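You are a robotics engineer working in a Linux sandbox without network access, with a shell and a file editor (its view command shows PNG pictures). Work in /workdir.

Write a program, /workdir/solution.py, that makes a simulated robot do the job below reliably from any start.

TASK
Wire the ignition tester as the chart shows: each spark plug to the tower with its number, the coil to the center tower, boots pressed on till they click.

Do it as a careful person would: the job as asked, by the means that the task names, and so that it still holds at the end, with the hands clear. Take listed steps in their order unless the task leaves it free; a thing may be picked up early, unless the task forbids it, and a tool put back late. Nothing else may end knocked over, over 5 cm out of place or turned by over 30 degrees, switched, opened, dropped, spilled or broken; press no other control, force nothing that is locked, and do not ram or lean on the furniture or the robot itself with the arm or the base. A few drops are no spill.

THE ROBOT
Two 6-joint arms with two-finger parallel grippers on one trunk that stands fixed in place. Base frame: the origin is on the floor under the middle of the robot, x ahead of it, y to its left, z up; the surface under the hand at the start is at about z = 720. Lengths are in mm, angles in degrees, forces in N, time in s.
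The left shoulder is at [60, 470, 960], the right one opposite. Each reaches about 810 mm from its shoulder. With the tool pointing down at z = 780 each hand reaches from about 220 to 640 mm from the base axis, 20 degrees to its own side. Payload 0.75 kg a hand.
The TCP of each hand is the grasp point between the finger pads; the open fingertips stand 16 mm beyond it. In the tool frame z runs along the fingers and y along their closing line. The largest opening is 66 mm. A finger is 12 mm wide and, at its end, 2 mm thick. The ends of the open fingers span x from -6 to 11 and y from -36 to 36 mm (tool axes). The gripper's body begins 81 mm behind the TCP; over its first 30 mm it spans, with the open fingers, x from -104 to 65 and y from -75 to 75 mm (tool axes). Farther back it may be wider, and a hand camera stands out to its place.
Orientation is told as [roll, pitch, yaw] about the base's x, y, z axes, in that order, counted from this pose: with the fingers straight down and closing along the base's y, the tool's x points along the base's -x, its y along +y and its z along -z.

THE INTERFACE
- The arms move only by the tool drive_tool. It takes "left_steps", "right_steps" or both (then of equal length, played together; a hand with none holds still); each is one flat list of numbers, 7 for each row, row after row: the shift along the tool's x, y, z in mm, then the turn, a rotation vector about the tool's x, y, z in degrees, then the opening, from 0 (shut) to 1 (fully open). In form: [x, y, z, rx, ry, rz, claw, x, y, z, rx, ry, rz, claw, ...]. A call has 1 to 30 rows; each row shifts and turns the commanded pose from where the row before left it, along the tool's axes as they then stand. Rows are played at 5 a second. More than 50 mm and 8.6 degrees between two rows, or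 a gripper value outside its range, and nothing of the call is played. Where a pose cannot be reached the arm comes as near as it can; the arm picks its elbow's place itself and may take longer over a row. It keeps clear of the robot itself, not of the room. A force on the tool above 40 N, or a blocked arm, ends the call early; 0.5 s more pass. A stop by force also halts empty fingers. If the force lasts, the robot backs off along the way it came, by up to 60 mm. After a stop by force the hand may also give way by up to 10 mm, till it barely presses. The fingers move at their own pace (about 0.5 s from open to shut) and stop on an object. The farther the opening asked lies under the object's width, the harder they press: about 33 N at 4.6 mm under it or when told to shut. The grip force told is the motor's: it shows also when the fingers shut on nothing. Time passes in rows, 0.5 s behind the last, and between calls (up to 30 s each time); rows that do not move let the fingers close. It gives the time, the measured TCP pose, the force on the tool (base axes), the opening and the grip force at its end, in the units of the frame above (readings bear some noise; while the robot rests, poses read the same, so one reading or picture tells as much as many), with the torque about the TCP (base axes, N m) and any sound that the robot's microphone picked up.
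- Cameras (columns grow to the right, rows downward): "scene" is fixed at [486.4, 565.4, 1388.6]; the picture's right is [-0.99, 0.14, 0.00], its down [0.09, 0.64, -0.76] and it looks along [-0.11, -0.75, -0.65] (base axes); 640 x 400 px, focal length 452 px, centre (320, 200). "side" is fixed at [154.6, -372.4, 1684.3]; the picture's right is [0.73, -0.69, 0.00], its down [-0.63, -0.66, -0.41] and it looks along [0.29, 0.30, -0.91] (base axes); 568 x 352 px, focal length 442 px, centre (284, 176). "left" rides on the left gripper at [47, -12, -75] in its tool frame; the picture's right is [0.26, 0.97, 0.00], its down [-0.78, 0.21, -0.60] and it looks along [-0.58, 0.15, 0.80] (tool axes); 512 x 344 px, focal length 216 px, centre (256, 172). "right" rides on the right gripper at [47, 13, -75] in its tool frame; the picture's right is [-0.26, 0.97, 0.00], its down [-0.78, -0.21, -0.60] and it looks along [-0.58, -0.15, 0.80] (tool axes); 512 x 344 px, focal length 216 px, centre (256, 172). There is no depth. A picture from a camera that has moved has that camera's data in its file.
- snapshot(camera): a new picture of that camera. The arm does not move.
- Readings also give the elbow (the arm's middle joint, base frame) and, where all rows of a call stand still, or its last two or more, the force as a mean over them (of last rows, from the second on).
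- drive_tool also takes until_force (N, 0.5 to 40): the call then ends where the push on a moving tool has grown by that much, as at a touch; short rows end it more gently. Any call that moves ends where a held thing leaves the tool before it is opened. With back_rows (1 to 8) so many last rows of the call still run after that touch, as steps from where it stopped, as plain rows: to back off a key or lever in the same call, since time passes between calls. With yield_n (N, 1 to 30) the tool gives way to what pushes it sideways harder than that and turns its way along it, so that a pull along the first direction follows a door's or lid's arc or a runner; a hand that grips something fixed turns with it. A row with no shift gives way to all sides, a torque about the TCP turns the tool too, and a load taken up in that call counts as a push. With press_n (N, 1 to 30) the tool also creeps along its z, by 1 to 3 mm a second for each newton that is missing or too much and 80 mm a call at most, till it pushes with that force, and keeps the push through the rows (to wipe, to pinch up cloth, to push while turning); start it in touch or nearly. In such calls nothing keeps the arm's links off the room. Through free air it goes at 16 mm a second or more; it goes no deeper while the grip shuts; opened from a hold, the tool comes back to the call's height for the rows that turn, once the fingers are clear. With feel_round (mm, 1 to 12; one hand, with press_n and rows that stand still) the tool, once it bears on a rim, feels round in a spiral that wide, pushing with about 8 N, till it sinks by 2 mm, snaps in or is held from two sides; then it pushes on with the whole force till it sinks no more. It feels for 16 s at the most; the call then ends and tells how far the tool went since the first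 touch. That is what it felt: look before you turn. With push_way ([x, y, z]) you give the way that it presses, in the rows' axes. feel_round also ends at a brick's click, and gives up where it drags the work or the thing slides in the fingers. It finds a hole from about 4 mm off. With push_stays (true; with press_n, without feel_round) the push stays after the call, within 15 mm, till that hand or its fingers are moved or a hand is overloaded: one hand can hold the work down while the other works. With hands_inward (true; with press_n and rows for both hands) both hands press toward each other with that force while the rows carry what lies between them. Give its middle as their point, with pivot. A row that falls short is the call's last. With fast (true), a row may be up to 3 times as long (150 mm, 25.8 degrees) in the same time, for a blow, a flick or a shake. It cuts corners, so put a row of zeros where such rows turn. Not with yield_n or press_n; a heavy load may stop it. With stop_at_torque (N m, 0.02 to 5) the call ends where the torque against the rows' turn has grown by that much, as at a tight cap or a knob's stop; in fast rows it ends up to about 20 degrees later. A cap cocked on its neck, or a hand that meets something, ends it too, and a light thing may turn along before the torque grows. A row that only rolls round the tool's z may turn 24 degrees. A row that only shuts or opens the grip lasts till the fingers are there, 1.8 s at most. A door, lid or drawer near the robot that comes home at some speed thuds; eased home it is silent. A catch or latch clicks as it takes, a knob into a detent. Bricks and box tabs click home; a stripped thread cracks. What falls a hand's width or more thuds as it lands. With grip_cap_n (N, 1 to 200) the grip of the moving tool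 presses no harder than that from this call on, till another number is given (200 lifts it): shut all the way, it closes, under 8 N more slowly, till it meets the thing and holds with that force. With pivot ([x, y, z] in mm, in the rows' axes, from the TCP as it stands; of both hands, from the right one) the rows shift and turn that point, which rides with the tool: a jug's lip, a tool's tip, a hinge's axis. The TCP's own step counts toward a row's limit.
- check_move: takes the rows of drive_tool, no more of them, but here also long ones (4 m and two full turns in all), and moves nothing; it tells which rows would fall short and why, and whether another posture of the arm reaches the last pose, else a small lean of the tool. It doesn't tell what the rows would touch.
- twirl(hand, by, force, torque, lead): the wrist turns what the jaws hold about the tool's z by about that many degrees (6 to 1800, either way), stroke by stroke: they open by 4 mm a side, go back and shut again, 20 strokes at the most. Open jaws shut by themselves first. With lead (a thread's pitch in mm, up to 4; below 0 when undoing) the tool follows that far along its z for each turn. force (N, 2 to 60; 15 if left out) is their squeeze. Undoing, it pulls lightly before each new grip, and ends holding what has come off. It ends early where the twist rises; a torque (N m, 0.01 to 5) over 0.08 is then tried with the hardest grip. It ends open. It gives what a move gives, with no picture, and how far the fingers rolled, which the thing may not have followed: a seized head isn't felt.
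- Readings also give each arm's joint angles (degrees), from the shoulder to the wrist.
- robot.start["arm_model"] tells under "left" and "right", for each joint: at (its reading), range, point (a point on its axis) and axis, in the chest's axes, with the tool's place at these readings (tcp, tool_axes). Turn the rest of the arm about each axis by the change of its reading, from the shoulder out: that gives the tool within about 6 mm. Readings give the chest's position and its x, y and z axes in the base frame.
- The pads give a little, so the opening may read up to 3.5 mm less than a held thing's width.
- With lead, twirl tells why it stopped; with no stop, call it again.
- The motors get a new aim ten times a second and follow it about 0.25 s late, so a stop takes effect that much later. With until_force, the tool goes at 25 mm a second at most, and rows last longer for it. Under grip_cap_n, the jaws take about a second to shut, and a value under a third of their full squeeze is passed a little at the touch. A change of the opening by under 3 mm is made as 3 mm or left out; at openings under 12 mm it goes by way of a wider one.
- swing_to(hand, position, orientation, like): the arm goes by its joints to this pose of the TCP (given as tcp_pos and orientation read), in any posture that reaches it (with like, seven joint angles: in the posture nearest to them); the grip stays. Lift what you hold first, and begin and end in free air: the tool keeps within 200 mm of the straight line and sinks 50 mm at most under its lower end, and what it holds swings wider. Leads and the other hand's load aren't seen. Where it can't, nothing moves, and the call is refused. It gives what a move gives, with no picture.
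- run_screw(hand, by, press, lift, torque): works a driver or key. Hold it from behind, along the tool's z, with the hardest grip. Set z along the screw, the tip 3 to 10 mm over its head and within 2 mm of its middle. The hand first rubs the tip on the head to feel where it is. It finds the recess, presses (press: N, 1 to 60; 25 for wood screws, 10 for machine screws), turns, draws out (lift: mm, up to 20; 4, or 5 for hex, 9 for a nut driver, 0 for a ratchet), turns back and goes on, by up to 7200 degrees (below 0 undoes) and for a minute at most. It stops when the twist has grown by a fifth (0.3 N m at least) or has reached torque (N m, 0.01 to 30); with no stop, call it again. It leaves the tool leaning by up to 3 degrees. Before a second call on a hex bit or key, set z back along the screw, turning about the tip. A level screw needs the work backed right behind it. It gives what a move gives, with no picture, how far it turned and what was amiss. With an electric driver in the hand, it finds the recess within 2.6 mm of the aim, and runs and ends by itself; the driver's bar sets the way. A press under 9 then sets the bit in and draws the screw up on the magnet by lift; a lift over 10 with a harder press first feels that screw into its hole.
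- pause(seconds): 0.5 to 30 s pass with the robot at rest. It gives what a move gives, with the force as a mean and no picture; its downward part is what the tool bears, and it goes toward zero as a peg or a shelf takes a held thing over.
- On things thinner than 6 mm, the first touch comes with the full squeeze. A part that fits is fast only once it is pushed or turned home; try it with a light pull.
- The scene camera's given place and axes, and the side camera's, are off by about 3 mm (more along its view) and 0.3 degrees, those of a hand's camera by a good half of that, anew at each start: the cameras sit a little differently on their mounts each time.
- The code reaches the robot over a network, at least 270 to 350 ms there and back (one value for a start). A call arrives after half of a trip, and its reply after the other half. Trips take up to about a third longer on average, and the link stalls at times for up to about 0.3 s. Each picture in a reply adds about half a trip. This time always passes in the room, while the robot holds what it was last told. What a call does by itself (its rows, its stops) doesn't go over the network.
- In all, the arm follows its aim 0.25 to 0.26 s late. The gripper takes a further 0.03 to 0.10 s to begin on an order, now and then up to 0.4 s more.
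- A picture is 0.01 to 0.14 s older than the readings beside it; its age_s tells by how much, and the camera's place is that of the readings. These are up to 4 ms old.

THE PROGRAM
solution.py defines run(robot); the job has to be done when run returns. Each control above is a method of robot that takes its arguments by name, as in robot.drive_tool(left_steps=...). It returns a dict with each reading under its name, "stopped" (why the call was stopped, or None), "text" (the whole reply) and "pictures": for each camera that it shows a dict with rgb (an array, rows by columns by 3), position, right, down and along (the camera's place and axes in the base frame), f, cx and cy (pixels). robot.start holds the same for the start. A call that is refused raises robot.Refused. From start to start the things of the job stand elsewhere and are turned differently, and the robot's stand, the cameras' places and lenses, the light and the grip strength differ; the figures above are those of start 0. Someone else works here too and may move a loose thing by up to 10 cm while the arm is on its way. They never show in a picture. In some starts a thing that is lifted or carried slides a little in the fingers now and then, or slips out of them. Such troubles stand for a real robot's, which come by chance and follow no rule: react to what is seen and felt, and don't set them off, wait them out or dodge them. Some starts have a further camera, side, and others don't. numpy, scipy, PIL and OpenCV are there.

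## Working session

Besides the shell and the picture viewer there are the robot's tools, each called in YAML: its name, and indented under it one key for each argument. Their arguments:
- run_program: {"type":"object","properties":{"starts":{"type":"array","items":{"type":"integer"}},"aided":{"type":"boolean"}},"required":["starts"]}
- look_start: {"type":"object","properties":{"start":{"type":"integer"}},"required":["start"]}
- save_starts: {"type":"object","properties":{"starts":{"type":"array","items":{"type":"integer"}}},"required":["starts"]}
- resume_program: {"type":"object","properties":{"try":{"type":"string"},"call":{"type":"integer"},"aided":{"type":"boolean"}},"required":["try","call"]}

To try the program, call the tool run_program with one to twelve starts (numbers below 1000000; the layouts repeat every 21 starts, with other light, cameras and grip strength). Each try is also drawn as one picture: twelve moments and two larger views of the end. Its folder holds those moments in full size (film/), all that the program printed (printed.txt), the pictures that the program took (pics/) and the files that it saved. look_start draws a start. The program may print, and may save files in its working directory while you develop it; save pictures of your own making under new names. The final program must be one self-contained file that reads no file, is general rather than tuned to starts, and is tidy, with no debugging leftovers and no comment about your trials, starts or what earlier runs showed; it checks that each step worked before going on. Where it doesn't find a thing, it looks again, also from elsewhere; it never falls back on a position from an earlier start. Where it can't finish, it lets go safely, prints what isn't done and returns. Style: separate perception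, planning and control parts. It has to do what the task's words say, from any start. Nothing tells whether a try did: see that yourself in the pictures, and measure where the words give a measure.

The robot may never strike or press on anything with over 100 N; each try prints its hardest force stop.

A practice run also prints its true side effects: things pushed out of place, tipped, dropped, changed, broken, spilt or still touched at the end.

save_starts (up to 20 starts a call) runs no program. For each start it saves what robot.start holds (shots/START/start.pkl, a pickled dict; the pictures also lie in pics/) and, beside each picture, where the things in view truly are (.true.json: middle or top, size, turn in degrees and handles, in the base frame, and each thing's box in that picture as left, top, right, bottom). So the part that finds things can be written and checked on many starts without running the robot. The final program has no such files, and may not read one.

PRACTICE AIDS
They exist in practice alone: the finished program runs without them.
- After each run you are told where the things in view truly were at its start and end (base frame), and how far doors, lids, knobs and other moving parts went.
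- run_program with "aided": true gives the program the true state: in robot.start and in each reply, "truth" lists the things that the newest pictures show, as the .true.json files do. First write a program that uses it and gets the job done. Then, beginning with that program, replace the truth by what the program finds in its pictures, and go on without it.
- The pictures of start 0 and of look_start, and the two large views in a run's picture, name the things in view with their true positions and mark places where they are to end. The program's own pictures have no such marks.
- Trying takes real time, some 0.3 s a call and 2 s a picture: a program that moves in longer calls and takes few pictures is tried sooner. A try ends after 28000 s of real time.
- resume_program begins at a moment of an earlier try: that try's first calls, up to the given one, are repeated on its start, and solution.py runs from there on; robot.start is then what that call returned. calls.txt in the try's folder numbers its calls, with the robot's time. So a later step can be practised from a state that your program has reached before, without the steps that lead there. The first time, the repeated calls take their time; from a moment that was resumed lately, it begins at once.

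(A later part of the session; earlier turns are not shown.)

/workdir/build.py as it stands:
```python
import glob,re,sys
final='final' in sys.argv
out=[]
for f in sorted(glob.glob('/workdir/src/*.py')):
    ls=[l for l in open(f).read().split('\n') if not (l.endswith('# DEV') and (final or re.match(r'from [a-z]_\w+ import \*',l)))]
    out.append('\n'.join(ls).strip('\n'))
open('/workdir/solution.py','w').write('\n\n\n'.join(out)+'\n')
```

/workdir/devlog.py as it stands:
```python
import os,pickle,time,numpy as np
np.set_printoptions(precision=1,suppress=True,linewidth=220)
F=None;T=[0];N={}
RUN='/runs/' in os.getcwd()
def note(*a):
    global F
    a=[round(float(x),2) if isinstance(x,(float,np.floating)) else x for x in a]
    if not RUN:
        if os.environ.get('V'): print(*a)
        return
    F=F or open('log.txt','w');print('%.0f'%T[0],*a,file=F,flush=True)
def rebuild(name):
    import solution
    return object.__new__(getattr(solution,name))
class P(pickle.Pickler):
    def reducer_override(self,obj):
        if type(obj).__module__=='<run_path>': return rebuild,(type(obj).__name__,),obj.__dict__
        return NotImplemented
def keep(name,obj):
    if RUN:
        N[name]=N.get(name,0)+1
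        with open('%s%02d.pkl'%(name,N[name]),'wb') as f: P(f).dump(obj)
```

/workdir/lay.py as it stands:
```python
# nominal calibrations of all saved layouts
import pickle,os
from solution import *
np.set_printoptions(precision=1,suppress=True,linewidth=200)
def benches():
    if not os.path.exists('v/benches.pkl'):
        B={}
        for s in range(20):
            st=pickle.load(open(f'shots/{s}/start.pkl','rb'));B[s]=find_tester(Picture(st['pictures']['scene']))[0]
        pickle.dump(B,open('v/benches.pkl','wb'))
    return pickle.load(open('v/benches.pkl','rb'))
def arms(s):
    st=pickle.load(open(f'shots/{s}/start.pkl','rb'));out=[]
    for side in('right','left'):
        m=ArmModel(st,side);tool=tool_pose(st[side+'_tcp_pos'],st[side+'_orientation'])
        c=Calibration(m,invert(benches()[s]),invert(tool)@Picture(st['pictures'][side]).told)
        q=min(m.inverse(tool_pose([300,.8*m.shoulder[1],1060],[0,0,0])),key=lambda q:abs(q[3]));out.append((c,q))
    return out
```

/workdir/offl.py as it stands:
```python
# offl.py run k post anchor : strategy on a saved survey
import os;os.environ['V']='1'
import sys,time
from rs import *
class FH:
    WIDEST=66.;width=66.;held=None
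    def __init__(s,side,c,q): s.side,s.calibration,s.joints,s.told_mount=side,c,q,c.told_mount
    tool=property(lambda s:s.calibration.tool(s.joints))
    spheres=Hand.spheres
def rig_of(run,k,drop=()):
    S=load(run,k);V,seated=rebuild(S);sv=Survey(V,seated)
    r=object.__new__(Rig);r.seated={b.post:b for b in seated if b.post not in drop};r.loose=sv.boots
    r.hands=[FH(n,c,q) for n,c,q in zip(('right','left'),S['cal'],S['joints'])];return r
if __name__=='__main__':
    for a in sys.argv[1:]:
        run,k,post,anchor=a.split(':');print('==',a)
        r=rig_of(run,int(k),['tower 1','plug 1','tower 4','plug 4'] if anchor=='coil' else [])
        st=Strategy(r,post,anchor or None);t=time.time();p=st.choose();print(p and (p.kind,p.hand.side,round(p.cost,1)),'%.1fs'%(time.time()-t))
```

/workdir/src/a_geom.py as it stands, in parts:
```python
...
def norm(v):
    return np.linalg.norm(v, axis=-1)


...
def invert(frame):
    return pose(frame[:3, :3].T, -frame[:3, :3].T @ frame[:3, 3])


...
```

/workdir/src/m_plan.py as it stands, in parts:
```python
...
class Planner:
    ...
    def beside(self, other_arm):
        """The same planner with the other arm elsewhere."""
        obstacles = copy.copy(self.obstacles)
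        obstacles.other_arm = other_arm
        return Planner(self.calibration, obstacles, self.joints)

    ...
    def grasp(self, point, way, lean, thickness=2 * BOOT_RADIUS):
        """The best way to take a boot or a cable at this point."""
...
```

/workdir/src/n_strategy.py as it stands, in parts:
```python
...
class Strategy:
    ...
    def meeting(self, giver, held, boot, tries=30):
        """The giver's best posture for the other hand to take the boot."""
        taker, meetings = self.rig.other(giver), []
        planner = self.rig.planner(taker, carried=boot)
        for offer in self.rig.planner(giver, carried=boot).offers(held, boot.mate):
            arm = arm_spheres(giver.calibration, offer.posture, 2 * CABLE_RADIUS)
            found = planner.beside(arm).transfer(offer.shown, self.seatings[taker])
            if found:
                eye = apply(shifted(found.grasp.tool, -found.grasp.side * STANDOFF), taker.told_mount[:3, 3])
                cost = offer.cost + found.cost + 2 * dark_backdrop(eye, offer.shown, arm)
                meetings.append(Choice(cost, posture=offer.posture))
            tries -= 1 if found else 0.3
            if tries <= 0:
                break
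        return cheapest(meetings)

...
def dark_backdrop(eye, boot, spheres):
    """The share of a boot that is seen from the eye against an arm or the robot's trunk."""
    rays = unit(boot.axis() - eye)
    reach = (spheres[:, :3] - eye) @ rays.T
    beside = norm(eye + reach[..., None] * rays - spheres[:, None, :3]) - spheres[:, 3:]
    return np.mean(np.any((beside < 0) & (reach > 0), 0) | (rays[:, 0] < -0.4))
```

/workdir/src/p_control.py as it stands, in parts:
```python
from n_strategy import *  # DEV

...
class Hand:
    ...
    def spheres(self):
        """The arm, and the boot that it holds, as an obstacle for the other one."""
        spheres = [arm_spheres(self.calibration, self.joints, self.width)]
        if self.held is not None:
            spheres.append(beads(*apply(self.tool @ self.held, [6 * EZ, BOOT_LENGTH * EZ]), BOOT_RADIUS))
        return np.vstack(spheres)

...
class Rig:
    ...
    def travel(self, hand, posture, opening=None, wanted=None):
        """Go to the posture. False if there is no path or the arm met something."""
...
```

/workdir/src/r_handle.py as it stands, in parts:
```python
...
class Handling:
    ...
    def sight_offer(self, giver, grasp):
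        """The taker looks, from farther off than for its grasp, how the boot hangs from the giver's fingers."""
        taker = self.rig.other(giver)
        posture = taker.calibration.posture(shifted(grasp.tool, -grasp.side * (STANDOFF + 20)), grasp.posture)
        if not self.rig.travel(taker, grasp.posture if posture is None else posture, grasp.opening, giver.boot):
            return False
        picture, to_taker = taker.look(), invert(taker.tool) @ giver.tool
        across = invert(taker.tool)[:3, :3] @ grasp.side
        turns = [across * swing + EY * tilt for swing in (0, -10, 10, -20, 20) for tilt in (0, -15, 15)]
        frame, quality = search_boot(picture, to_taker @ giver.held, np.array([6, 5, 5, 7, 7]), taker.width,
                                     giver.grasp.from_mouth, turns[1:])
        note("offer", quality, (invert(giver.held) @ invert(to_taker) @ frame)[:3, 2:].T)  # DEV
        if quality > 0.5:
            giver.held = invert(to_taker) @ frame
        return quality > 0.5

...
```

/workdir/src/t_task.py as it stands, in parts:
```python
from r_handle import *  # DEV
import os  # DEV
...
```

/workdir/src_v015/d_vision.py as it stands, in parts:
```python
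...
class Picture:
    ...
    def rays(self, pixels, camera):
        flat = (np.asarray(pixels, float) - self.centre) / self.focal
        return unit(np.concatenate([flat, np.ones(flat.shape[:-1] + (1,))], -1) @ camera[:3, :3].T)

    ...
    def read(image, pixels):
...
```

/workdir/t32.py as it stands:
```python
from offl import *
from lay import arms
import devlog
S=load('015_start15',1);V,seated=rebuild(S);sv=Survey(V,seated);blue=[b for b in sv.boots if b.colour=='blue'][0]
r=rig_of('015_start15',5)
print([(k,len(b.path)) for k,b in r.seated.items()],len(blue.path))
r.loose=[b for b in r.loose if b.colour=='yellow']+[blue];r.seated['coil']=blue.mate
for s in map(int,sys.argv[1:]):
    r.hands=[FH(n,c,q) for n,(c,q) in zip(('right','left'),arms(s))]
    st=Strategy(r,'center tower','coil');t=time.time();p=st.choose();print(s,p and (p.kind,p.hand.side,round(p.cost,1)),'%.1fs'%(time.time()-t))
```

View /workdir/v/m.png

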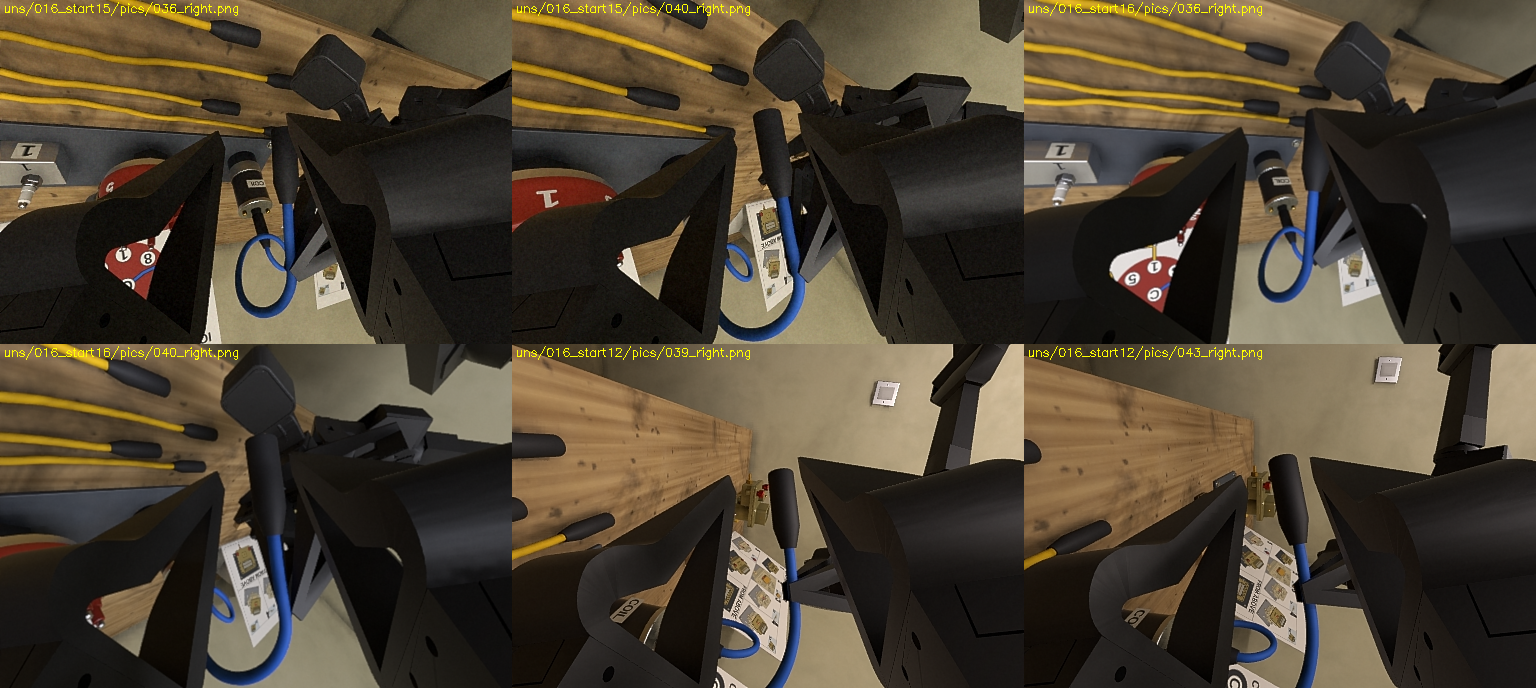

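```bash
cd /workdir && export OMP_NUM_THREADS=1 OPENBLAS_NUM_THREADS=1 && cat > sub.py <<'EOF'
def sub(f,a,b):
    f='/workdir/src/'+f+'.py';s=open(f).read();assert s.count(a)==1,(f,a,s.count(a));open(f,'w').write(s.replace(a,b))
EOF
python - <<'EOF'
from sub import sub
sub('n_strategy','cost = offer.cost + found.cost + 2 * dark_backdrop(eye, offer.shown, arm)','cost = offer.cost + found.cost + 3 * dark_backdrop(eye, offer.shown, arm)')
sub('n_strategy','''    beside = norm(eye + reach[..., None] * rays - spheres[:, None, :3]) - spheres[:, 3:]
    return np.mean(np.any((beside < 0) & (reach > 0), 0) | (rays[:, 0] < -0.4))''','''    beside = (norm(eye + reach[..., None] * rays - spheres[:, None, :3]) - spheres[:, 3:]) / np.maximum(reach, 1)
    return np.mean(np.maximum(np.clip(1 - beside.min(0) / 0.2, 0, 1), rays[:, 0] < -0.4))''')
sub('n_strategy','is seen from the eye against an arm','is seen from the eye against or next to an arm')
sub('r_handle','''        if not self.rig.travel(taker, grasp.posture if posture is None else posture, grasp.opening, giver.boot):''','''        if not self.rig.travel(taker, grasp.posture if posture is None else posture, 50.0, giver.boot):''')
sub('r_handle','''        note("offer", quality, (invert(giver.held) @ invert(to_taker) @ frame)[:3, 2:].T)  # DEV''','''        note("offer", quality, *(invert(giver.held) @ invert(to_taker) @ frame)[:3, 2:].T)  # DEV''')
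EOF
python build.py; python t32.py 15 16 12 2>&1 | sed 's/  */ /g' | cut -c1-200
```

```text
[('coil', 48), ('plug 3', 51), ('tower 3', 51), ('plug 2', 51), ('tower 2', 51)] 49
 seatings [1.3 2.3 4.7 9. ] []
 option both hands left [-115. 245. 9.] 8.58 grasp 2.36 60 84.0 -1 22.0 rel 0.21
15 ('both hands', 'left', np.float64(8.6)) 6.1s
 seatings [1.3 2.5 4.9 9.1] []
 option both hands left [-115. 245. 9.] 8.33 grasp 2.26 60 84.0 -1 22.0 rel 0.21
16 ('both hands', 'left', np.float64(8.3)) 7.5s
 seatings [1.3 2.3 4.6 9. ] [ 9. 8.5 10.9]
 option direct left [-115. 245. 9.] 13.89 grasp 2.8 66 32.0 1 32.0 rel 0.21
 option both hands left [-115. 245. 9.] 6.95 grasp 2.23 85 84.0 -1 22.0 rel 0.21
12 ('both hands', 'left', np.float64(7.0)) 11.0s
```

run_program:
  starts: [15,16,2,13,9,20]

```text
start 15: the program ran to its end; ended at 767 s after 419 calls; force stops 0; side effects: none; picture: runs/017_start15/film.png
truly, at the start (base frame, mm): plug lead middle [363.0, -264.0, 725.0]; lead boot middle [380.0, -41.0, 729.0], turned -5.0 degrees; lead boot middle [343.0, -487.0, 729.0], turned -5.0 degrees; plug lead middle [416.0, -189.0, 725.0]; lead boot middle [428.0, 34.0, 729.0], turned -3.0 degrees; lead boot middle [401.0, -413.0, 729.0], turned -3.0 degrees; plug lead middle [442.0, -268.0, 725.0]; lead boot middle [471.0, -45.0, 729.0], turned -8.0 degrees; lead boot middle [413.0, -490.0, 729.0], turned -8.0 degrees; plug lead middle [487.0, -167.0, 725.0]; lead boot middle [517.0, 55.0, 729.0], turned -7.0 degrees; lead boot middle [459.0, -390.0, 729.0], turned -7.0 degrees; coil lead middle [604.0, 72.0, 816.0]; lead boot middle [588.0, 7.0, 865.0], turned -95.0 degrees; lead boot middle [483.0, 112.0, 729.0], turned -96.0 degrees; dented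 float middle [580.0, 309.0, 730.0], turned -95.0 degrees
truly, at the end (base frame, mm): plug lead middle [575.0, -309.0, 935.0]; lead boot middle [571.0, -186.0, 860.0], turned 136.0 degrees; lead boot middle [550.0, -421.0, 806.0], turned -143.0 degrees; plug lead middle [555.0, -191.0, 942.0]; lead boot middle [564.0, -271.0, 807.0], turned 7.0 degrees; lead boot middle [531.0, -138.0, 860.0], turned -170.0 degrees; plug lead middle [592.0, -258.0, 947.0]; lead boot middle [603.0, -176.0, 860.0], turned 60.0 degrees; lead boot middle [559.0, -321.0, 806.0], turned -165.0 degrees; plug lead middle [595.0, -250.0, 931.0]; lead boot middle [609.0, -114.0, 860.0], turned 67.0 degrees; lead boot middle [555.0, -371.0, 806.0], turned -136.0 degrees; coil lead middle [600.0, -57.0, 906.0]; lead boot middle [588.0, 7.0, 865.0], turned -95.0 degrees; lead boot middle [575.0, -142.0, 860.0], turned 54.0 degrees; thumb screw middle [570.0, 431.0, 844.0], turned -95.0 degrees
Done: all nine boots clicked home.

start 16: the program ran to its end; ended at 1584 s after 795 calls; force stops 0; side effects: none; picture: runs/017_start16/film.png
truly, at the start (base frame, mm): plug lead middle [378.0, -273.0, 725.0]; lead boot middle [389.0, -49.0, 729.0], turned -3.0 degrees; lead boot middle [365.0, -497.0, 729.0], turned -3.0 degrees; plug lead middle [425.0, -190.0, 725.0]; lead boot middle [429.0, 34.0, 729.0], turned -1.0 degrees; lead boot middle [419.0, -414.0, 729.0], turned -1.0 degrees; plug lead middle [459.0, -263.0, 725.0]; lead boot middle [460.0, -39.0, 729.0], turned 0.0 degrees; lead boot middle [456.0, -487.0, 729.0], turned -1.0 degrees; plug lead middle [483.0, -186.0, 725.0]; lead boot middle [482.0, 38.0, 729.0], turned -1.0 degrees; lead boot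 middle [493.0, -410.0, 729.0], turned 3.0 degrees; coil lead middle [587.0, 67.0, 816.0]; lead boot middle [576.0, 2.0, 865.0], turned -91.0 degrees; lead boot middle [465.0, 100.0, 729.0], turned -93.0 degrees
truly, at the end (base frame, mm): plug lead middle [448.0, -509.0, 831.0]; lead boot middle [566.0, -428.0, 807.0], turned 1.0 degrees; lead boot middle [310.0, -581.0, 691.0], turned 118.0 degrees; plug lead middle [597.0, -263.0, 947.0]; lead boot middle [603.0, -180.0, 860.0], turned 80.0 degrees; lead boot middle [569.0, -328.0, 807.0], turned -135.0 degrees; plug lead middle [601.0, -256.0, 932.0]; lead boot middle [605.0, -118.0, 860.0], turned 57.0 degrees; lead boot middle [568.0, -378.0, 808.0], turned -134.0 degrees; plug lead middle [569.0, -208.0, 943.0]; lead boot middle [570.0, -278.0, 806.0], turned 1.0 degrees; lead boot middle [529.0, -147.0, 860.0], turned 158.0 degrees; coil lead middle [592.0, -61.0, 904.0]; lead boot middle [576.0, 2.0, 865.0], turned -91.0 degrees; lead boot middle [573.0, -148.0, 860.0], turned 52.0 degrees; thumb screw middle [530.0, 423.0, 844.0], turned -91.0 degrees
tower 4: the boot for it is not found
tower 4: the boot for it is not found
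tower 4: the boot for it is not found
tower 4: the boot for it is not found
tower 4: the boot for it is not found
tower 4: the boot for it is not found
tower 4: the boot for it is not found
tower 4: the boot for it is not found
tower 4: the boot for it is not found
tower 4: the boot for it is not found
tower 4: the boot for it is not found
tower 4: the boot for it is not found
tower 4: the boot for it is not found
tower 4: the boot for it is not found
tower 4: the boot for it is not found
tower 4: the boot for it is not found
Not done: no boot on tower 4

start 2: the program ran to its end; ended at 982 s after 537 calls; force stops 0; side effects: none; picture: runs/017_start2/film.png
truly, at the start (base frame, mm): plug lead middle [323.0, -221.0, 725.0]; lead boot middle [345.0, 2.0, 729.0], turned -6.0 degrees; lead boot middle [298.0, -443.0, 729.0], turned -6.0 degrees; plug lead middle [363.0, -112.0, 725.0]; lead boot middle [374.0, 111.0, 729.0], turned -3.0 degrees; lead boot middle [351.0, -336.0, 729.0], turned -3.0 degrees; plug lead middle [395.0, -218.0, 725.0]; lead boot middle [417.0, 5.0, 729.0], turned -6.0 degrees; lead boot middle [374.0, -441.0, 729.0], turned -6.0 degrees; plug lead middle [441.0, -144.0, 725.0]; lead boot middle [458.0, 79.0, 729.0], turned -4.0 degrees; lead boot middle [427.0, -368.0, 729.0], turned -4.0 degrees; coil lead middle [556.0, 107.0, 816.0]; lead boot middle [541.0, 42.0, 865.0], turned -95.0 degrees; lead boot middle [435.0, 146.0, 729.0], turned -96.0 degrees; green-banded pushrod middle [468.0, -590.0, 809.0], turned -95.0 degrees
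truly, at the end (base frame, mm): plug lead middle [517.0, -280.0, 937.0]; lead boot middle [505.0, -386.0, 807.0], turned -4.0 degrees; lead boot middle [525.0, -152.0, 860.0], turned 60.0 degrees; plug lead middle [541.0, -223.0, 947.0]; lead boot middle [557.0, -141.0, 860.0], turned 86.0 degrees; lead boot middle [513.0, -287.0, 806.0], turned -141.0 degrees; plug lead middle [547.0, -214.0, 932.0]; lead boot middle [562.0, -79.0, 860.0], turned 62.0 degrees; lead boot middle [509.0, -337.0, 807.0], turned -153.0 degrees; plug lead middle [506.0, -180.0, 948.0]; lead boot middle [484.0, -104.0, 860.0], turned 44.0 degrees; lead boot middle [517.0, -237.0, 806.0], turned -172.0 degrees; coil lead middle [546.0, -5.0, 896.0]; lead boot middle [541.0, 43.0, 865.0], turned -94.0 degrees; lead boot middle [528.0, -107.0, 860.0], turned -136.0 degrees; thumb screw middle [520.0, 465.0, 844.0], turned -95.0 degrees
tower 4: the boot for it is not found
tower 4: the boot for it is not found
tower 4: the boot for it is not found
Done: all nine boots clicked home.

start 13: the program ran to its end; ended at 1599 s after 842 calls; force stops 0; side effects: none; picture: runs/017_start13/film.png
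truly, at the start (base frame, mm): plug lead middle [317.0, -162.0, 724.0]; lead boot middle [293.0, 59.0, 715.0], turned -18.0 degrees; lead boot middle [319.0, -386.0, 729.0], turned -3.0 degrees; plug lead middle [354.0, -52.0, 725.0]; lead boot middle [348.0, 172.0, 729.0], turned 4.0 degrees; lead boot middle [353.0, -276.0, 729.0], turned 1.0 degrees; plug lead middle [386.0, -175.0, 725.0]; lead boot middle [407.0, 48.0, 729.0], turned -5.0 degrees; lead boot middle [365.0, -398.0, 729.0], turned -5.0 degrees; plug lead middle [440.0, -109.0, 725.0]; lead boot middle [460.0, 114.0, 729.0], turned -5.0 degrees; lead boot middle [423.0, -332.0, 729.0], turned -5.0 degrees; coil lead middle [556.0, 153.0, 816.0]; lead boot middle [541.0, 88.0, 865.0], turned -95.0 degrees; lead boot middle [435.0, 192.0, 729.0], turned -96.0 degrees; green-banded pushrod middle [471.0, -545.0, 809.0], turned -94.0 degrees
truly, at the end (base frame, mm): plug lead middle [375.0, -317.0, 794.0]; lead boot middle [214.0, -353.0, 656.0], turned 101.0 degrees; lead boot middle [507.0, -341.0, 806.0], turned -128.0 degrees; plug lead middle [540.0, -177.0, 947.0]; lead boot middle [558.0, -95.0, 860.0], turned 78.0 degrees; lead boot middle [515.0, -241.0, 807.0], turned -154.0 degrees; plug lead middle [545.0, -170.0, 933.0]; lead boot middle [563.0, -33.0, 860.0], turned -38.0 degrees; lead boot middle [511.0, -290.0, 807.0], turned -57.0 degrees; plug lead middle [512.0, -133.0, 948.0]; lead boot middle [485.0, -58.0, 860.0], turned 28.0 degrees; lead boot middle [519.0, -191.0, 807.0], turned -171.0 degrees; coil lead middle [546.0, 43.0, 892.0]; lead boot middle [541.0, 88.0, 865.0], turned -94.0 degrees; lead boot middle [529.0, -61.0, 860.0], turned -91.0 degrees; thumb screw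 middle [518.0, 511.0, 844.0], turned -95.0 degrees
tower 4: the boot for it is not found
tower 4: the boot for it is not found
tower 4: the boot for it is not found
tower 4: the boot for it is not found
tower 4: the boot for it is not found
tower 4: the boot for it is not found
tower 4: the boot for it is not found
tower 4: the boot for it is not found
tower 1: the boot for it is not found
tower 4: the boot for it is not found
tower 4: the boot for it is not found
tower 4: the boot for it is not found
tower 4: the boot for it is not found
tower 4: the boot for it is not found
tower 4: the boot for it is not found
tower 4: the boot for it is not found
Not done: no boot on tower 4

start 9: the program ran to its end; ended at 1331 s after 684 calls; force stops 0; side effects: none; picture: runs/017_start9/film.png
truly, at the start (base frame, mm): plug lead middle [357.0, -121.0, 725.0]; lead boot middle [356.0, 103.0, 729.0], turned 0.0 degrees; lead boot middle [355.0, -345.0, 729.0], turned 0.0 degrees; plug lead middle [390.0, -66.0, 725.0]; lead boot middle [389.0, 158.0, 729.0], turned 0.0 degrees; lead boot middle [388.0, -290.0, 729.0], turned 0.0 degrees; plug lead middle [422.0, -121.0, 725.0]; lead boot middle [422.0, 103.0, 729.0], turned 0.0 degrees; lead boot middle [421.0, -345.0, 729.0], turned 0.0 degrees; plug lead middle [439.0, -54.0, 725.0]; lead boot middle [433.0, 170.0, 729.0], turned 2.0 degrees; lead boot middle [448.0, -278.0, 729.0], turned 2.0 degrees; coil lead middle [547.0, 194.0, 816.0]; lead boot middle [537.0, 129.0, 865.0], turned -90.0 degrees; lead boot middle [423.0, 224.0, 729.0], turned -91.0 degrees
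truly, at the end (base frame, mm): plug lead middle [521.0, -99.0, 948.0]; lead boot middle [537.0, -151.0, 808.0], turned 18.0 degrees; lead boot middle [493.0, -21.0, 860.0], turned 141.0 degrees; plug lead middle [550.0, -187.0, 937.0]; lead boot middle [537.0, -65.0, 860.0], turned 52.0 degrees; lead boot middle [536.0, -301.0, 807.0], turned -133.0 degrees; plug lead middle [563.0, -135.0, 947.0]; lead boot middle [568.0, -52.0, 860.0], turned 44.0 degrees; lead boot middle [537.0, -201.0, 807.0], turned -151.0 degrees; plug lead middle [567.0, -129.0, 931.0]; lead boot middle [568.0, 10.0, 860.0], turned 50.0 degrees; lead boot middle [537.0, -251.0, 807.0], turned -156.0 degrees; coil lead middle [552.0, 75.0, 908.0]; lead boot middle [537.0, 129.0, 865.0], turned -90.0 degrees; lead boot middle [537.0, -21.0, 860.0], turned -87.0 degrees; thumb screw middle [482.0, 549.0, 844.0], turned -90.0 degrees
tower 4: the boot for it is not found
tower 4: the boot for it is not found
tower 4: the boot for it is not found
tower 4: the boot for it is not found
tower 4: the boot for it is not found
tower 4: the boot for it is not found
tower 4: the boot for it is not found
tower 4: the boot for it is not found
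Done: all nine boots clicked home.

start 20: the program ran to its end; ended at 1332 s after 727 calls; force stops 0; side effects: none; picture: runs/017_start20/film.png
truly, at the start (base frame, mm): plug lead middle [298.0, -215.0, 725.0]; lead boot middle [325.0, 8.0, 729.0], turned -7.0 degrees; lead boot middle [269.0, -437.0, 729.0], turned -7.0 degrees; plug lead middle [346.0, -77.0, 725.0]; lead boot middle [365.0, 146.0, 729.0], turned -5.0 degrees; lead boot middle [323.0, -300.0, 729.0], turned -5.0 degrees; plug lead middle [363.0, -172.0, 725.0]; lead boot middle [401.0, 49.0, 729.0], turned -10.0 degrees; lead boot middle [326.0, -393.0, 729.0], turned -10.0 degrees; plug lead middle [422.0, -155.0, 725.0]; lead boot middle [458.0, 66.0, 729.0], turned -9.0 degrees; lead boot middle [388.0, -376.0, 729.0], turned -9.0 degrees; coil lead middle [542.0, 114.0, 816.0]; lead boot middle [525.0, 50.0, 865.0], turned -97.0 degrees; lead boot middle [423.0, 158.0, 729.0], turned -98.0 degrees; dented float middle [524.0, 352.0, 730.0], turned -97.0 degrees
truly, at the end (base frame, mm): plug lead middle [497.0, -270.0, 938.0]; lead boot middle [502.0, -143.0, 860.0], turned 41.0 degrees; lead boot middle [475.0, -377.0, 806.0], turned -131.0 degrees; plug lead middle [517.0, -215.0, 947.0]; lead boot middle [535.0, -133.0, 860.0], turned 78.0 degrees; lead boot middle [486.0, -278.0, 806.0], turned -151.0 degrees; plug lead middle [523.0, -206.0, 932.0]; lead boot middle [542.0, -72.0, 860.0], turned 37.0 degrees; lead boot middle [481.0, -327.0, 807.0], turned -138.0 degrees; plug lead middle [487.0, -168.0, 948.0]; lead boot middle [464.0, -94.0, 860.0], turned 41.0 degrees; lead boot middle [492.0, -228.0, 806.0], turned -146.0 degrees; coil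 lead middle [527.0, 6.0, 890.0]; lead boot middle [525.0, 50.0, 865.0], turned -97.0 degrees; lead boot middle [507.0, -99.0, 860.0], turned -96.0 degrees; thumb screw middle [518.0, 474.0, 844.0], turned -97.0 degrees
tower 4: the boot is not seen in the fingers
tower 4: the boot is not seen in the fingers
tower 4: the boot is not seen in the fingers
tower 4: the boot is not seen in the fingers
tower 4: the boot is not seen in the fingers
tower 4: the boot is not seen in the fingers
tower 4: the boot is not seen in the fingers
tower 4: the boot is not seen in the fingers
Done: all nine boots clicked home.
```

```bash
cd /workdir; cp -r src src_v017; for s in 15 16 2 13 9 20; do echo "== $s"; grep "plan \|SETBACK" runs/017_start$s/log.txt | sed 's/  */ /g' | cut -c1-120 | awk '{k=$2 $3 $4 $5 $6 $7 $8 $9 $10 $11; if(k!=p)print; p=k}' | sed -n '5,14p'; done
```

```text
== 15
341 plan center tower left [-114. 245. 9.] both hands 8.57 [-56.3 244.2 4. ]
467 plan plug 4 right [-199. -364. 13.] direct 0.44 [-199.3 -358.5 13.9]
555 plan tower 4 right [-156. -15. 25.] direct 3.99 [-154.5 -18.6 29.5]
631 plan plug 1 right [-163. 163. 9.] direct 9.66 [-163. 157.2 9. ]
709 plan tower 1 right [ -86. -419. 24.] direct 4.79 [ -84.6 -415.7 28.9]
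== 16
350 plan center tower left [-112. 245. 9.] both hands 8.91 [-55. 243.8 4. ]
479 plan plug 4 right [-187. 97. 9.] direct 8.55 [-187. 91.2 9. ]
563 SETBACK tower 4 the boot for it is not found
974 plan plug 1 right [-96. 186. 9.] direct 11.38 [-95.9 179.9 9. ]
1056 plan tower 1 right [ -84. -421. 25.] halt 12.47 [-146. -296.8 9. ] [ -65.5 -356.4 105.5]
1120 plan tower 1 right [-178. -403. 21.] direct 7.19 [-175.8 -398.6 24.7]
1200 SETBACK tower 4 the boot for it is not found
== 2
364 plan center tower left [-112. 245. 9.] direct 8.39 [-105.6 244.6 9. ]
448 plan plug 4 right [-191. 96. 9.] direct 8.66 [-191.8 89.6 9. ]
532 SETBACK tower 4 the boot for it is not found
695 plan tower 4 right [-246. -427. -5.] halt 16.89 [-160.4 -94.6 9. ] [-209.9 -423.1 31. ]
760 plan tower 4 right [-157. -95. 26.] direct 5.34 [-157.3 -97.8 31.5]
841 plan plug 1 right [ -79. -270. 9.] direct 4.3 [ -79.6 -263.9 9. ]
923 plan tower 1 left [-70. 166. 25.] direct 1.6 [-69.4 162.8 29.7]
== 13
361 plan center tower left [-112. 245. 9.] direct 5.41 [-105.9 245. 9. ]
442 plan plug 4 right [-183. -341. 9.] direct 0.87 [-182.8 -334.5 9. ]
526 SETBACK tower 4 the boot for it is not found
931 plan plug 1 right [ -85. -279. 9.] direct 10.39 [ -85.1 -273.4 9. ]
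1019 SETBACK tower 1 the boot for it is not found
1072 plan tower 1 left [-73. 56. 26.] both hands 7.05 [-53.6 67.7 79.9]
1217 plan tower 4 right [-61. 71. 9.] halt 64.67 [-178.7 -145. 9. ] [-58.3 -70.8 36.6]
1281 SETBACK tower 4 the boot for it is not found
== 9
425 plan center tower left [-119. 285. 9.] direct 3.82 [-113.2 283. 9. ]
507 plan plug 4 right [-148. -270. 13.] direct 1.46 [-148.4 -263.9 13.6]
597 SETBACK tower 4 the boot for it is not found
1030 plan plug 1 right [-181. 125. 9.] direct 11.3 [-181.1 118.5 9. ]
1115 plan tower 1 right [-169. -367. 25.] direct 2.6 [-167.2 -364.8 30. ]
1204 plan tower 4 right [-34. -54. 37.] halt 19.57 [-153.2 -80.2 9. ] [ 5.8 -77.5 132. ]
1274 plan tower 4 right [-67. -19. 26.] direct 13.97 [-65.3 -21.3 30.7]
== 20
353 plan center tower left [-113. 237. 9.] direct 7.57 [-106.7 237.7 9. ]
429 plan plug 4 right [-198. -365. 9.] direct 1.35 [-197.7 -359.2 9. ]
518 plan tower 4 right [-88. -53. 26.] direct 5.55 [-87.1 -53.9 32. ]
543 SETBACK tower 4 the boot is not seen in the fingers
587 plan tower 4 right [-95. -44. 26.] direct 9.75 [-94.9 -45.1 31.8]
613 SETBACK tower 4 the boot is not seen in the fingers
656 plan tower 4 right [-107. -27. 26.] direct 5.52 [-105.7 -28. 31.9]
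682 SETBACK tower 4 the boot is not seen in the fingers
725 plan tower 4 right [-111. -16. 26.] direct 9.41 [-109.4 -17.7 31.8]
750 SETBACK tower 4 the boot is not seen in the fingers
```

```bash
cd /workdir && export OMP_NUM_THREADS=1 OPENBLAS_NUM_THREADS=1 && cat sv.py rs.py rv.py | head -70; sed -n '/^class View/,/^class Boot/p;/^class Survey/,$p' src/e_survey.py
```

```text
# sv.py run k[,k..] views : draw survey boots on its views
import sys,pickle,glob,cv2,numpy as np
from solution import *
from mont import mont
def load(run,k): return pickle.load(open(f'/workdir/runs/{run}/survey{k:02d}.pkl','rb'))
def proj(v,P):
    L=(np.asarray(P)-v['camera'][:3,3])@v['camera'][:3,:3];return L[...,:2]/np.maximum(L[...,2:],1e-3)*v['f']+v['c']
def draw(v,boots,s=1.0,crop=None,lines=True):
    im=np.ascontiguousarray(v['rgb'][...,::-1]);im=cv2.resize(im,None,fx=s,fy=s,interpolation=cv2.INTER_CUBIC)
    for k,b in enumerate(boots):
        p=np.clip((proj(v,[b.tail,b.mouth])+.5)*s,-3000,3000).astype(int)
        cv2.line(im,tuple(p[0]),tuple(p[1]),(255,0,255),1);cv2.putText(im,str(k),tuple(p[1]+[3,0]),0,.45,(255,255,255),1)
        if lines and len(b.path) and b.mate not in boots[:k]:
            for q in np.clip((proj(v,b.path)+.5)*s,-3000,3000).astype(int): cv2.circle(im,tuple(q),1,(0,0,255) if b.mate else (255,255,0),-1)
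    if crop: im=im[int(crop[1]*s):int(crop[3]*s),int(crop[0]*s):int(crop[2]*s)]
    return im
def scene(S): return [v for v in S['views'] if v['rgb'].shape[1]==640][0]
if __name__=='__main__':
    ims=[]
    for a in sys.argv[2:]:
        run,ks,vs=a.split(':')
        for k in map(int,ks.split(',')):
            S=load(run,k)
            for j in vs.split(','):
                if j=='s': ims.append(draw(scene(S),S['boots'],1.28,(90,90,490,360)))
                elif j=='S': ims.append(draw(scene(S),S['boots'],0.8))
                else: ims.append(draw(S['views'][int(j)],S['boots']))
    mont(ims,int(sys.argv[1]),'v/m.png')
# rs.py [run:k,k ...] : redo saved surveys with the present code
import sys,pickle,glob,time
from solution import *
import solution as S_
from sv import load,draw,scene,mont
np.set_printoptions(precision=1,suppress=True,linewidth=200)
def rebuild(S):
    seated=[b for b in S['boots'] if b.post]
    seated=[seated_boot(b.post,b.colour) for b in seated]
    marks=tester_parts()+[p for b in seated if b.post!='coil' for p in boot_parts(boot_frame(b.mouth,b.way))]
    V=[]
    for v in S['views']:
        c=v['camera'];p=Picture(dict(rgb=v['rgb'],f=v['f'],cx=v['c'][0]+.5,cy=v['c'][1]+.5,right=c[:3,0],down=c[:3,1],along=c[:3,2],position=c[:3,3]))
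        w=View(p,marks);w.horizon=v['horizon'].astype(np.float32);V.append(w)
    return V,seated
def show(A):
    return ' | '.join('%d%s %s %s%.2f>%s m%.0f s%.2f'%(k,b.colour[0],b.post or b.middle.round().astype(int).tolist(),'',b.score,A.index(b.mate) if b.mate else '-',b.margin,b.support) for k,b in enumerate(A) if not(b.post and b.mate and b.mate.post))
if __name__=='__main__':
    jobs=[]
    for a in sys.argv[1:]:
        run,_,ks=a.partition(':')
        jobs+=[(run,int(k)) for k in ks.split(',')] if ks else [(run,k+1) for k in range(len(glob.glob(f'runs/{run}/survey*.pkl')))]
    for run,k in jobs:
        S=load(run,k);V,seated=rebuild(S);t=time.time();sv=Survey(V,seated);A=seated+sv.boots
        want=10-len(seated);good=[b for b in sv.boots if b.mate];odd=[b for b in sv.boots if not b.mate]
        open_=[b for b in seated if b.post!='coil' and (b.mate is None or not b.mate.post)]
        print(run[4:],k,'%.1fs'%(time.time()-t),'paired %d/%d'%(len(good),want),'min score %.2f'%min([b.score for b in good] or [0]),'min margin %.0f'%min([b.margin for b in good] or [0]),
          'anchor',[(b.post,b.mate and b.mate.middle.round().tolist(),round(float(b.margin)),round(float(b.support),2)) for b in open_],'blue %.0f'%seated[0].margin,'odd',[(b.middle.round().tolist(),round(float(b.score),2)) for b in odd if b.score>.7],flush=True)
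# rv.py run k views : redo a survey and draw it
from rs import *
run,k=sys.argv[1],int(sys.argv[2])
S=load(run,k);V,seated=rebuild(S);sv=Survey(V,seated);A=seated+sv.boots;print(show(A));ims=[]
for j in sys.argv[3].split(','):
    ims.append(draw(scene(S),A,1.9,(90,90,490,360)) if j=='s' else draw(S['views'][int(j)],A,1.5))
mont(ims,2,'v/m.png')
class View:
    """A placed picture, reduced to how deep each pixel lies within the patches of each colour."""

    def __init__(self, picture, solids):
        self.picture, self.camera = picture, picture.camera
        grid = np.stack(np.meshgrid(np.arange(0, picture.width, 2), np.arange(0, picture.height, 2)), -1) + 0.5
        pixels, size = grid.reshape(-1, 2), (picture.width, picture.height)
        index, depth = first_hits(solids, picture, self.camera, pixels)
        looks = np.array([part.look for part in solids] + ["none"])[index]
        spread = lambda values: cv2.resize(values.reshape(grid.shape[:2]).astype(np.float32), size,
                                           interpolation=cv2.INTER_NEAREST)
        self.horizon = cv2.erode(spread(np.where(looks == "plate", 1e4, np.minimum(depth, 1e4))), np.ones((3, 3)))
        rays = picture.rays(pixels, self.camera)
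        ground = self.camera[:3, 3] + rays * self.camera[2, 3] / np.maximum(-rays[:, 2:], 1e-3)
        table = (looks == "none") & (np.abs(ground[:, 0] + 60) < 150) & (np.abs(ground[:, 1] + 50) < 350)
        masks = self._patches(picture, spread(table) > 0, spread(looks == "plate") > 0)
        shade = (norm(ground[:, :2]) < 64) | (norm(ground[:, :2] - COIL_MOUTH[:2]) < 40)
        masks["murk"] = spread(np.isin(looks, ("coil", "dark", "screen")) | (looks == "plate") & shade) > 0
        masks["grey"] = (spread(looks == "plate") > 0) & ~masks["boot"]
        self.inside = {name: self._signed_distance(mask, name == "boot") for name, mask in masks.items()}

    @staticmethod
    def _patches(picture, table, plate):
        """The colours are judged against the table's wood, which cancels the camera's cast."""
        wooden = table & (picture.tones[..., 1] + picture.tones[..., 2] > 0.45)
        wood = np.median(picture.tones[wooden if wooden.sum() > 200 else ~plate], 0)
        light, red, green = np.moveaxis(picture.tones - wood, 2, 0)
        ridge = cv2.morphologyEx(green, cv2.MORPH_TOPHAT, np.ones((7, 7), np.uint8))
        yellow = ((green > 0.45) | (green > 0.2) & (ridge > 0.33)) & (red < 0.4) & (light > -1.5)
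        blue = (red + green < -1.2) & (light > -1.9)
        dark = ((light < -0.3) & (red + green < -0.35) | (light < -1.1)) & (red < 0.4) & ~blue & ~yellow
        if plate.sum() > 50:
            dimmer, warmer = np.median(light[plate]) - light, red + green - np.median((red + green)[plate])
            on_plate = (dimmer + np.clip(1.5 * warmer, -0.2, 0.2) > 0.2) & (dimmer > -0.05) & ~blue & ~yellow
            dark = np.where(plate, on_plate, dark)
        return {"yellow": yellow, "blue": blue, "dark": dark, "boot": yellow | blue | dark}

    @staticmethod
    def _signed_distance(mask, close):
        mask = mask.astype(np.uint8)
        if close:
            mask = cv2.morphologyEx(mask, cv2.MORPH_CLOSE, np.ones((3, 3), np.uint8))
        within, without = (cv2.distanceTransform(m, cv2.DIST_L2, 5) for m in (mask, 1 - mask))
        return np.clip(np.where(mask, within - 0.5, 0.5 - without), -60, 60).astype(np.float32)

    def sample(self, points, *names):
        """How well each point is seen, the mm per pixel there, and how many mm within each patch it appears."""
        local = (points - self.camera[:3, 3].astype(points.dtype)) @ self.camera[:3, :3].astype(points.dtype)
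        scale = np.maximum(local[:, 2], 1) / self.picture.focal
        u, v = (local[:, k] / scale + self.picture.centre[k] for k in (0, 1))
        seen = (local[:, 2] > 30) & (u > 1) & (u < self.picture.width - 2) & (v > 1) & (v < self.picture.height - 2)
        i, j = np.where(seen, v, 0), np.where(seen, u, 0)
        row, column = i.astype(np.int32), j.astype(np.int32)
        seen &= self.horizon[row, column] ** 2 > np.einsum("ij,ij->i", local, local)
        down, across, values = i - row, j - column, []
        for image in (self.inside[name] for name in names):
            upper = image[row, column] * (1 - across) + image[row, column + 1] * across
            lower = image[row + 1, column] * (1 - across) + image[row + 1, column + 1] * across
            values.append((upper * (1 - down) + lower * down) * scale)
        return (seen * np.clip(2.1 - 0.6 * scale, 0.35, 1), scale, *values)

    def cable_vote(self, points, colour, reach):
        """The weight of this view, and its vote: from 1 within reach of a cable's middle to -1.5 far from it."""
        weight, scale, inside, dark = self.sample(points, colour, "dark")
        off = np.maximum(CABLE_RADIUS - 0.7 * scale - inside - reach, 0) / (1.5 + 0.8 * scale)
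        vote = 2.5 * np.exp(-0.5 * off ** 2) - 1.5
        return weight, weight * np.where(dark > 0, np.maximum(vote, -0.6), vote)

    def boot_vote(self, points, radius):
        """The same for a boot's axis. Darkness before a dark thing says little, and a boot may be as grey as the plate."""
        weight, scale, inside, dark, murk, grey = self.sample(points, "boot", "dark", "murk", "grey")
        murky = (murk > -1) & (dark > 0)
        weight = weight * np.where(murky, 0.15, np.where(grey > 0, 0.4, 1))
        off = np.maximum(radius - 0.9 * scale - inside, 0) / (2.5 + 0.8 * scale)
        vote = np.minimum(2.5 * np.exp(-0.5 * off ** 2) - 1.5, np.where(murky, 0.5, np.where(dark > 0, 1, -0.3)))
        return weight, weight * np.where((grey > -4) & (dark > -5), np.maximum(vote, 0), vote)


class Boot:
class Survey:
    """Cables and loose boots in space, from several views. Seated boots are among the views' solids."""

    LOW, HIGH, CELL = np.array([-270.0, -440, 4]), np.array([180.0, 340, 400]), 4.0
    BODY = np.array([[5, 5.5], [13, 8], [21, 8.5], [29, 8.5], [37, 8.5], [44, 8]])

    STRIDE, LOOSE_END = 8.0, 12.0
    TURNS = np.array([[0, 0]] + [[size * np.cos(a), size * np.sin(a)] for k, size in enumerate((0.1, 0.22, 0.42))
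                                 for a in (np.arange(6) + k / 2) * np.pi / 3])

    def __init__(self, views, seated):
        self.views, self.seated = views, seated
        self.cables = self._carve()
        self.boots = self._find_boots()
        for colour in self.cables:
            self._pair([boot for boot in seated + self.boots if boot.colour == colour])

    def _poll(self, points, vote):
        """The mean vote of the views that see each point; few views count for less."""
        flat = points.reshape(-1, 3)
        seen, votes = np.sum([vote(view, flat) for view in self.views], 0)
        return (votes / np.maximum(seen, 2.5)).reshape(points.shape[:-1])

    def cable_score(self, points, colour, reach=0.0):
        return self._poll(points, lambda view, flat: view.cable_vote(flat, colour, reach))

    def _carve(self):
        """For each colour the cells of a grid that look like cable from all sides."""
        axes = [np.arange(a, b, 3 * self.CELL, dtype=np.float32) for a, b in zip(self.LOW + self.CELL, self.HIGH)]
        coarse = np.stack(np.meshgrid(*axes), -1).reshape(-1, 3)
        eighths = np.stack(np.meshgrid(*[[-self.CELL, 0, self.CELL]] * 3), -1).reshape(-1, 3)
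        cables = {}
        for colour in ("yellow", "blue"):
            cells = (coarse[self.cable_score(coarse, colour, 9.0) > 0.55][:, None] + eighths).reshape(-1, 3)
            cables[colour] = cells[self.cable_score(cells, colour, 1.5) > 0.65]
        return cables

    def boot_score(self, tails, ways, colour):
        """How well a dark body ahead of each tail and a cable behind it agree with the views."""
        body = tails[:, None] + self.BODY[:, :1] * ways[:, None]
        radii = np.tile(self.BODY[:, 1], len(tails))
        dark = self._poll(body, lambda view, flat: view.boot_vote(flat, radii)).mean(1)
        cable = self.cable_score(tails[:, None] - np.array([[4], [9], [15]]) * ways[:, None], colour, 0.7).mean(1)
        mouths = tails + BOOT_LENGTH * ways
        sunk = np.maximum(BOOT_RADIUS * norm(ways[:, :2]) - 1.5 - mouths[:, 2], 0) + np.maximum(4 - tails[:, 2], 0)
        return 0.65 * dark + 0.35 * cable - 0.1 * sunk * (mouths[:, 0] > -200)

    def _find_boots(self):
        found, directions, random = [], sphere_points(160), np.random.default_rng(0)
        for colour, cells in self.cables.items():
            tails, ways = np.repeat(cells, len(directions), 0), np.tile(directions, (len(cells), 1))
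            middles = np.round((tails + 28 * ways) / self.CELL).astype(np.int64)
            keys, first, back = np.unique(middles @ [1 << 40, 1 << 20, 1], return_index=True, return_inverse=True)
            dark = self._poll(middles[first] * self.CELL, lambda view, flat: view.boot_vote(flat, 5.5))
            likely = (dark[back] > 0.35) & (middles[:, 2] > 0)
            tails, ways = tails[likely], ways[likely]
            scores = self.boot_score(tails, ways, colour) if len(tails) else np.zeros(0)
            for _ in range(24):
                if not len(scores) or scores.max() < 0.15:
                    break
                tail, way = tails[scores.argmax()], ways[scores.argmax()]
                scores[(norm(tails - tail) < 12) & (ways @ way > 0.85)] = -1
                for size in (3, 2.2, 1.5, 1, 0.6):
                    tried = tail + size * np.r_[[[0, 0, 0]], random.normal(size=(120, 3))]
                    aims = unit(tail + 45 * way + size * np.r_[[[0, 0, 0]], random.normal(size=(120, 3))] - tried)
                    merit = self.boot_score(tried, aims, colour)
                    top = np.argsort(-merit)[:5]
                    tail, way = tried[top].mean(0), unit(aims[top].mean(0))
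                found.append(Boot(tail + BOOT_LENGTH * way, way, colour, merit.max()))
                scores[(norm(tails - tail) < 12) & (ways @ way > 0.85)] = -1
        boots, solids = [], tester_parts()[1:]
        solids += [rod(boot.mouth, boot.tail + 10 * EZ, BOOT_RADIUS + 4) for boot in self.seated]
        bare_posts = POST_TIPS.keys() - {boot.post for boot in self.seated}
        for boot in sorted(found, key=lambda boot: -boot.score):
            free = min(part.distance(boot.axis()).min() for part in solids) > 2 or any(map(boot.stands_on, bare_posts))
            if boot.score > 0.5 and free and all(norm(boot.axis()[:, None] - b.axis()).min() > 10 for b in boots):
                boots.append(boot)
        return boots

    def _pair(self, boots):
        """Join the boots two by two so that the cables between them are the likeliest as a whole."""
        traces = [self._trace(boot, boots) for boot in boots]
        merits = np.array([[merit for merit, _ in trace] for trace in traces]).reshape(len(boots), len(boots))
        alone = np.diag(merits)
        trust = np.array([5.0 if boot.post else 22 * min(boot.score - 0.88, 0) for boot in boots])
        gains = np.maximum(merits, merits.T) - np.maximum(alone[:, None], alone) + trust[:, None] + trust
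        paths = {(a, b): traces[a][b][1] if merits[a, b] >= merits[b, a] else traces[b][a][1][::-1]
                 for a, b in zip(*np.nonzero(np.triu(gains > 0, 1)))}

        @functools.lru_cache(maxsize=None)
        def shared(first, second):
            """Two leads cannot run through the same stretch of cable."""
            return 0.6 * max(0, np.sum(norm(paths[first][:, None] - paths[second]).min(1) < 5) - 3)

        def best(free, chosen=()):
            options = [(0.0, chosen)]
            for k, pair in enumerate(free):
                gain = gains[pair] - sum(shared(pair, other) for other in chosen)
                if gain > 0:
                    total, pairs = best([other for other in free[k + 1:] if not set(other) & set(pair)], (*chosen, pair))
                    options.append((total + gain, pairs))
            return max(options)

        total, pairs = best(list(paths))
        for k, boot in enumerate(boots):
            boot.path, boot.mate = traces[k][k][1], None
        for a, b in pairs:
            boots[a].path, boots[b].path = paths[a, b], paths[a, b][::-1]
            boots[a].mate, boots[b].mate = boots[b], boots[a]
            boots[a].margin = boots[b].margin = total - best([pair for pair in paths if pair != (a, b)])[0]
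        for boot in boots:
            boot.support = self.cable_score(boot.path, boot.colour).mean()

    def _trace(self, boot, ends):
        """A beam search over smooth paths of a cable's length: the best one from this boot to each end.

        The entry for the boot itself is the best path that ends nowhere.
        """
        paths, ways, scores = boot.tail[None, None], -boot.way[None], np.zeros(1)
        steps = int(CABLE_LENGTHS[boot.colour] / self.STRIDE)
        best = [(-np.inf, None)] * len(ends)
        for step in range(1, steps + 5):
            first = unit(np.cross(ways, np.where(np.abs(ways[:, 2:]) < 0.9, EZ, EX)))
            turned = unit(ways[:, None] + self.TURNS @ np.stack([first, np.cross(ways, first)], 1))
            points = paths[:, -1:] + self.STRIDE * turned
            gains = self.cable_score(points, boot.colour) - 5 * np.sum(self.TURNS ** 2, 1)
            totals = (scores[:, None] + gains - 0.3 * np.maximum(3 - points[..., 2], 0)).ravel()
            points, turned = points.reshape(-1, 3), turned.reshape(-1, 3)
            kept = self._varied(points, turned, totals)
            paths = np.concatenate([paths[kept // len(self.TURNS)], points[kept, None]], 1)
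            ways, scores = turned[kept], totals[kept]
            for k, end in enumerate(ends if step >= steps - 4 else ()):
                merit = scores + 0.8 * (steps - step) - ((step - steps) / 2) ** 2
                if end is boot:
                    merit = merit - self.LOOSE_END
                else:
                    merit = merit - (norm(paths[:, -1] - end.tail) / 6) ** 2 - (angle_between(ways, end.way) / 25) ** 2
                if merit.max() > best[k][0]:
                    best[k] = merit.max(), paths[merit.argmax()]
        return best

    @staticmethod
    def _varied(points, ways, scores, width=200):
        """The best paths, with few of them in any one place so that rivals stay in the race."""
        order = np.argsort(-scores)
        cell = lambda values: np.floor(values).astype(np.int64) @ (1021 ** np.arange(values.shape[1]))
        order = order[np.sort(np.unique(cell(np.c_[points[order] / 3, ways[order] / 0.2]), return_index=True)[1])]
        places = cell(points[order] / 9)
        grouped = np.argsort(places, kind="stable")
        rank = np.arange(len(order)) - np.searchsorted(places[grouped], places[grouped])
        return order[np.sort(grouped[rank < 14])][:width]
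```

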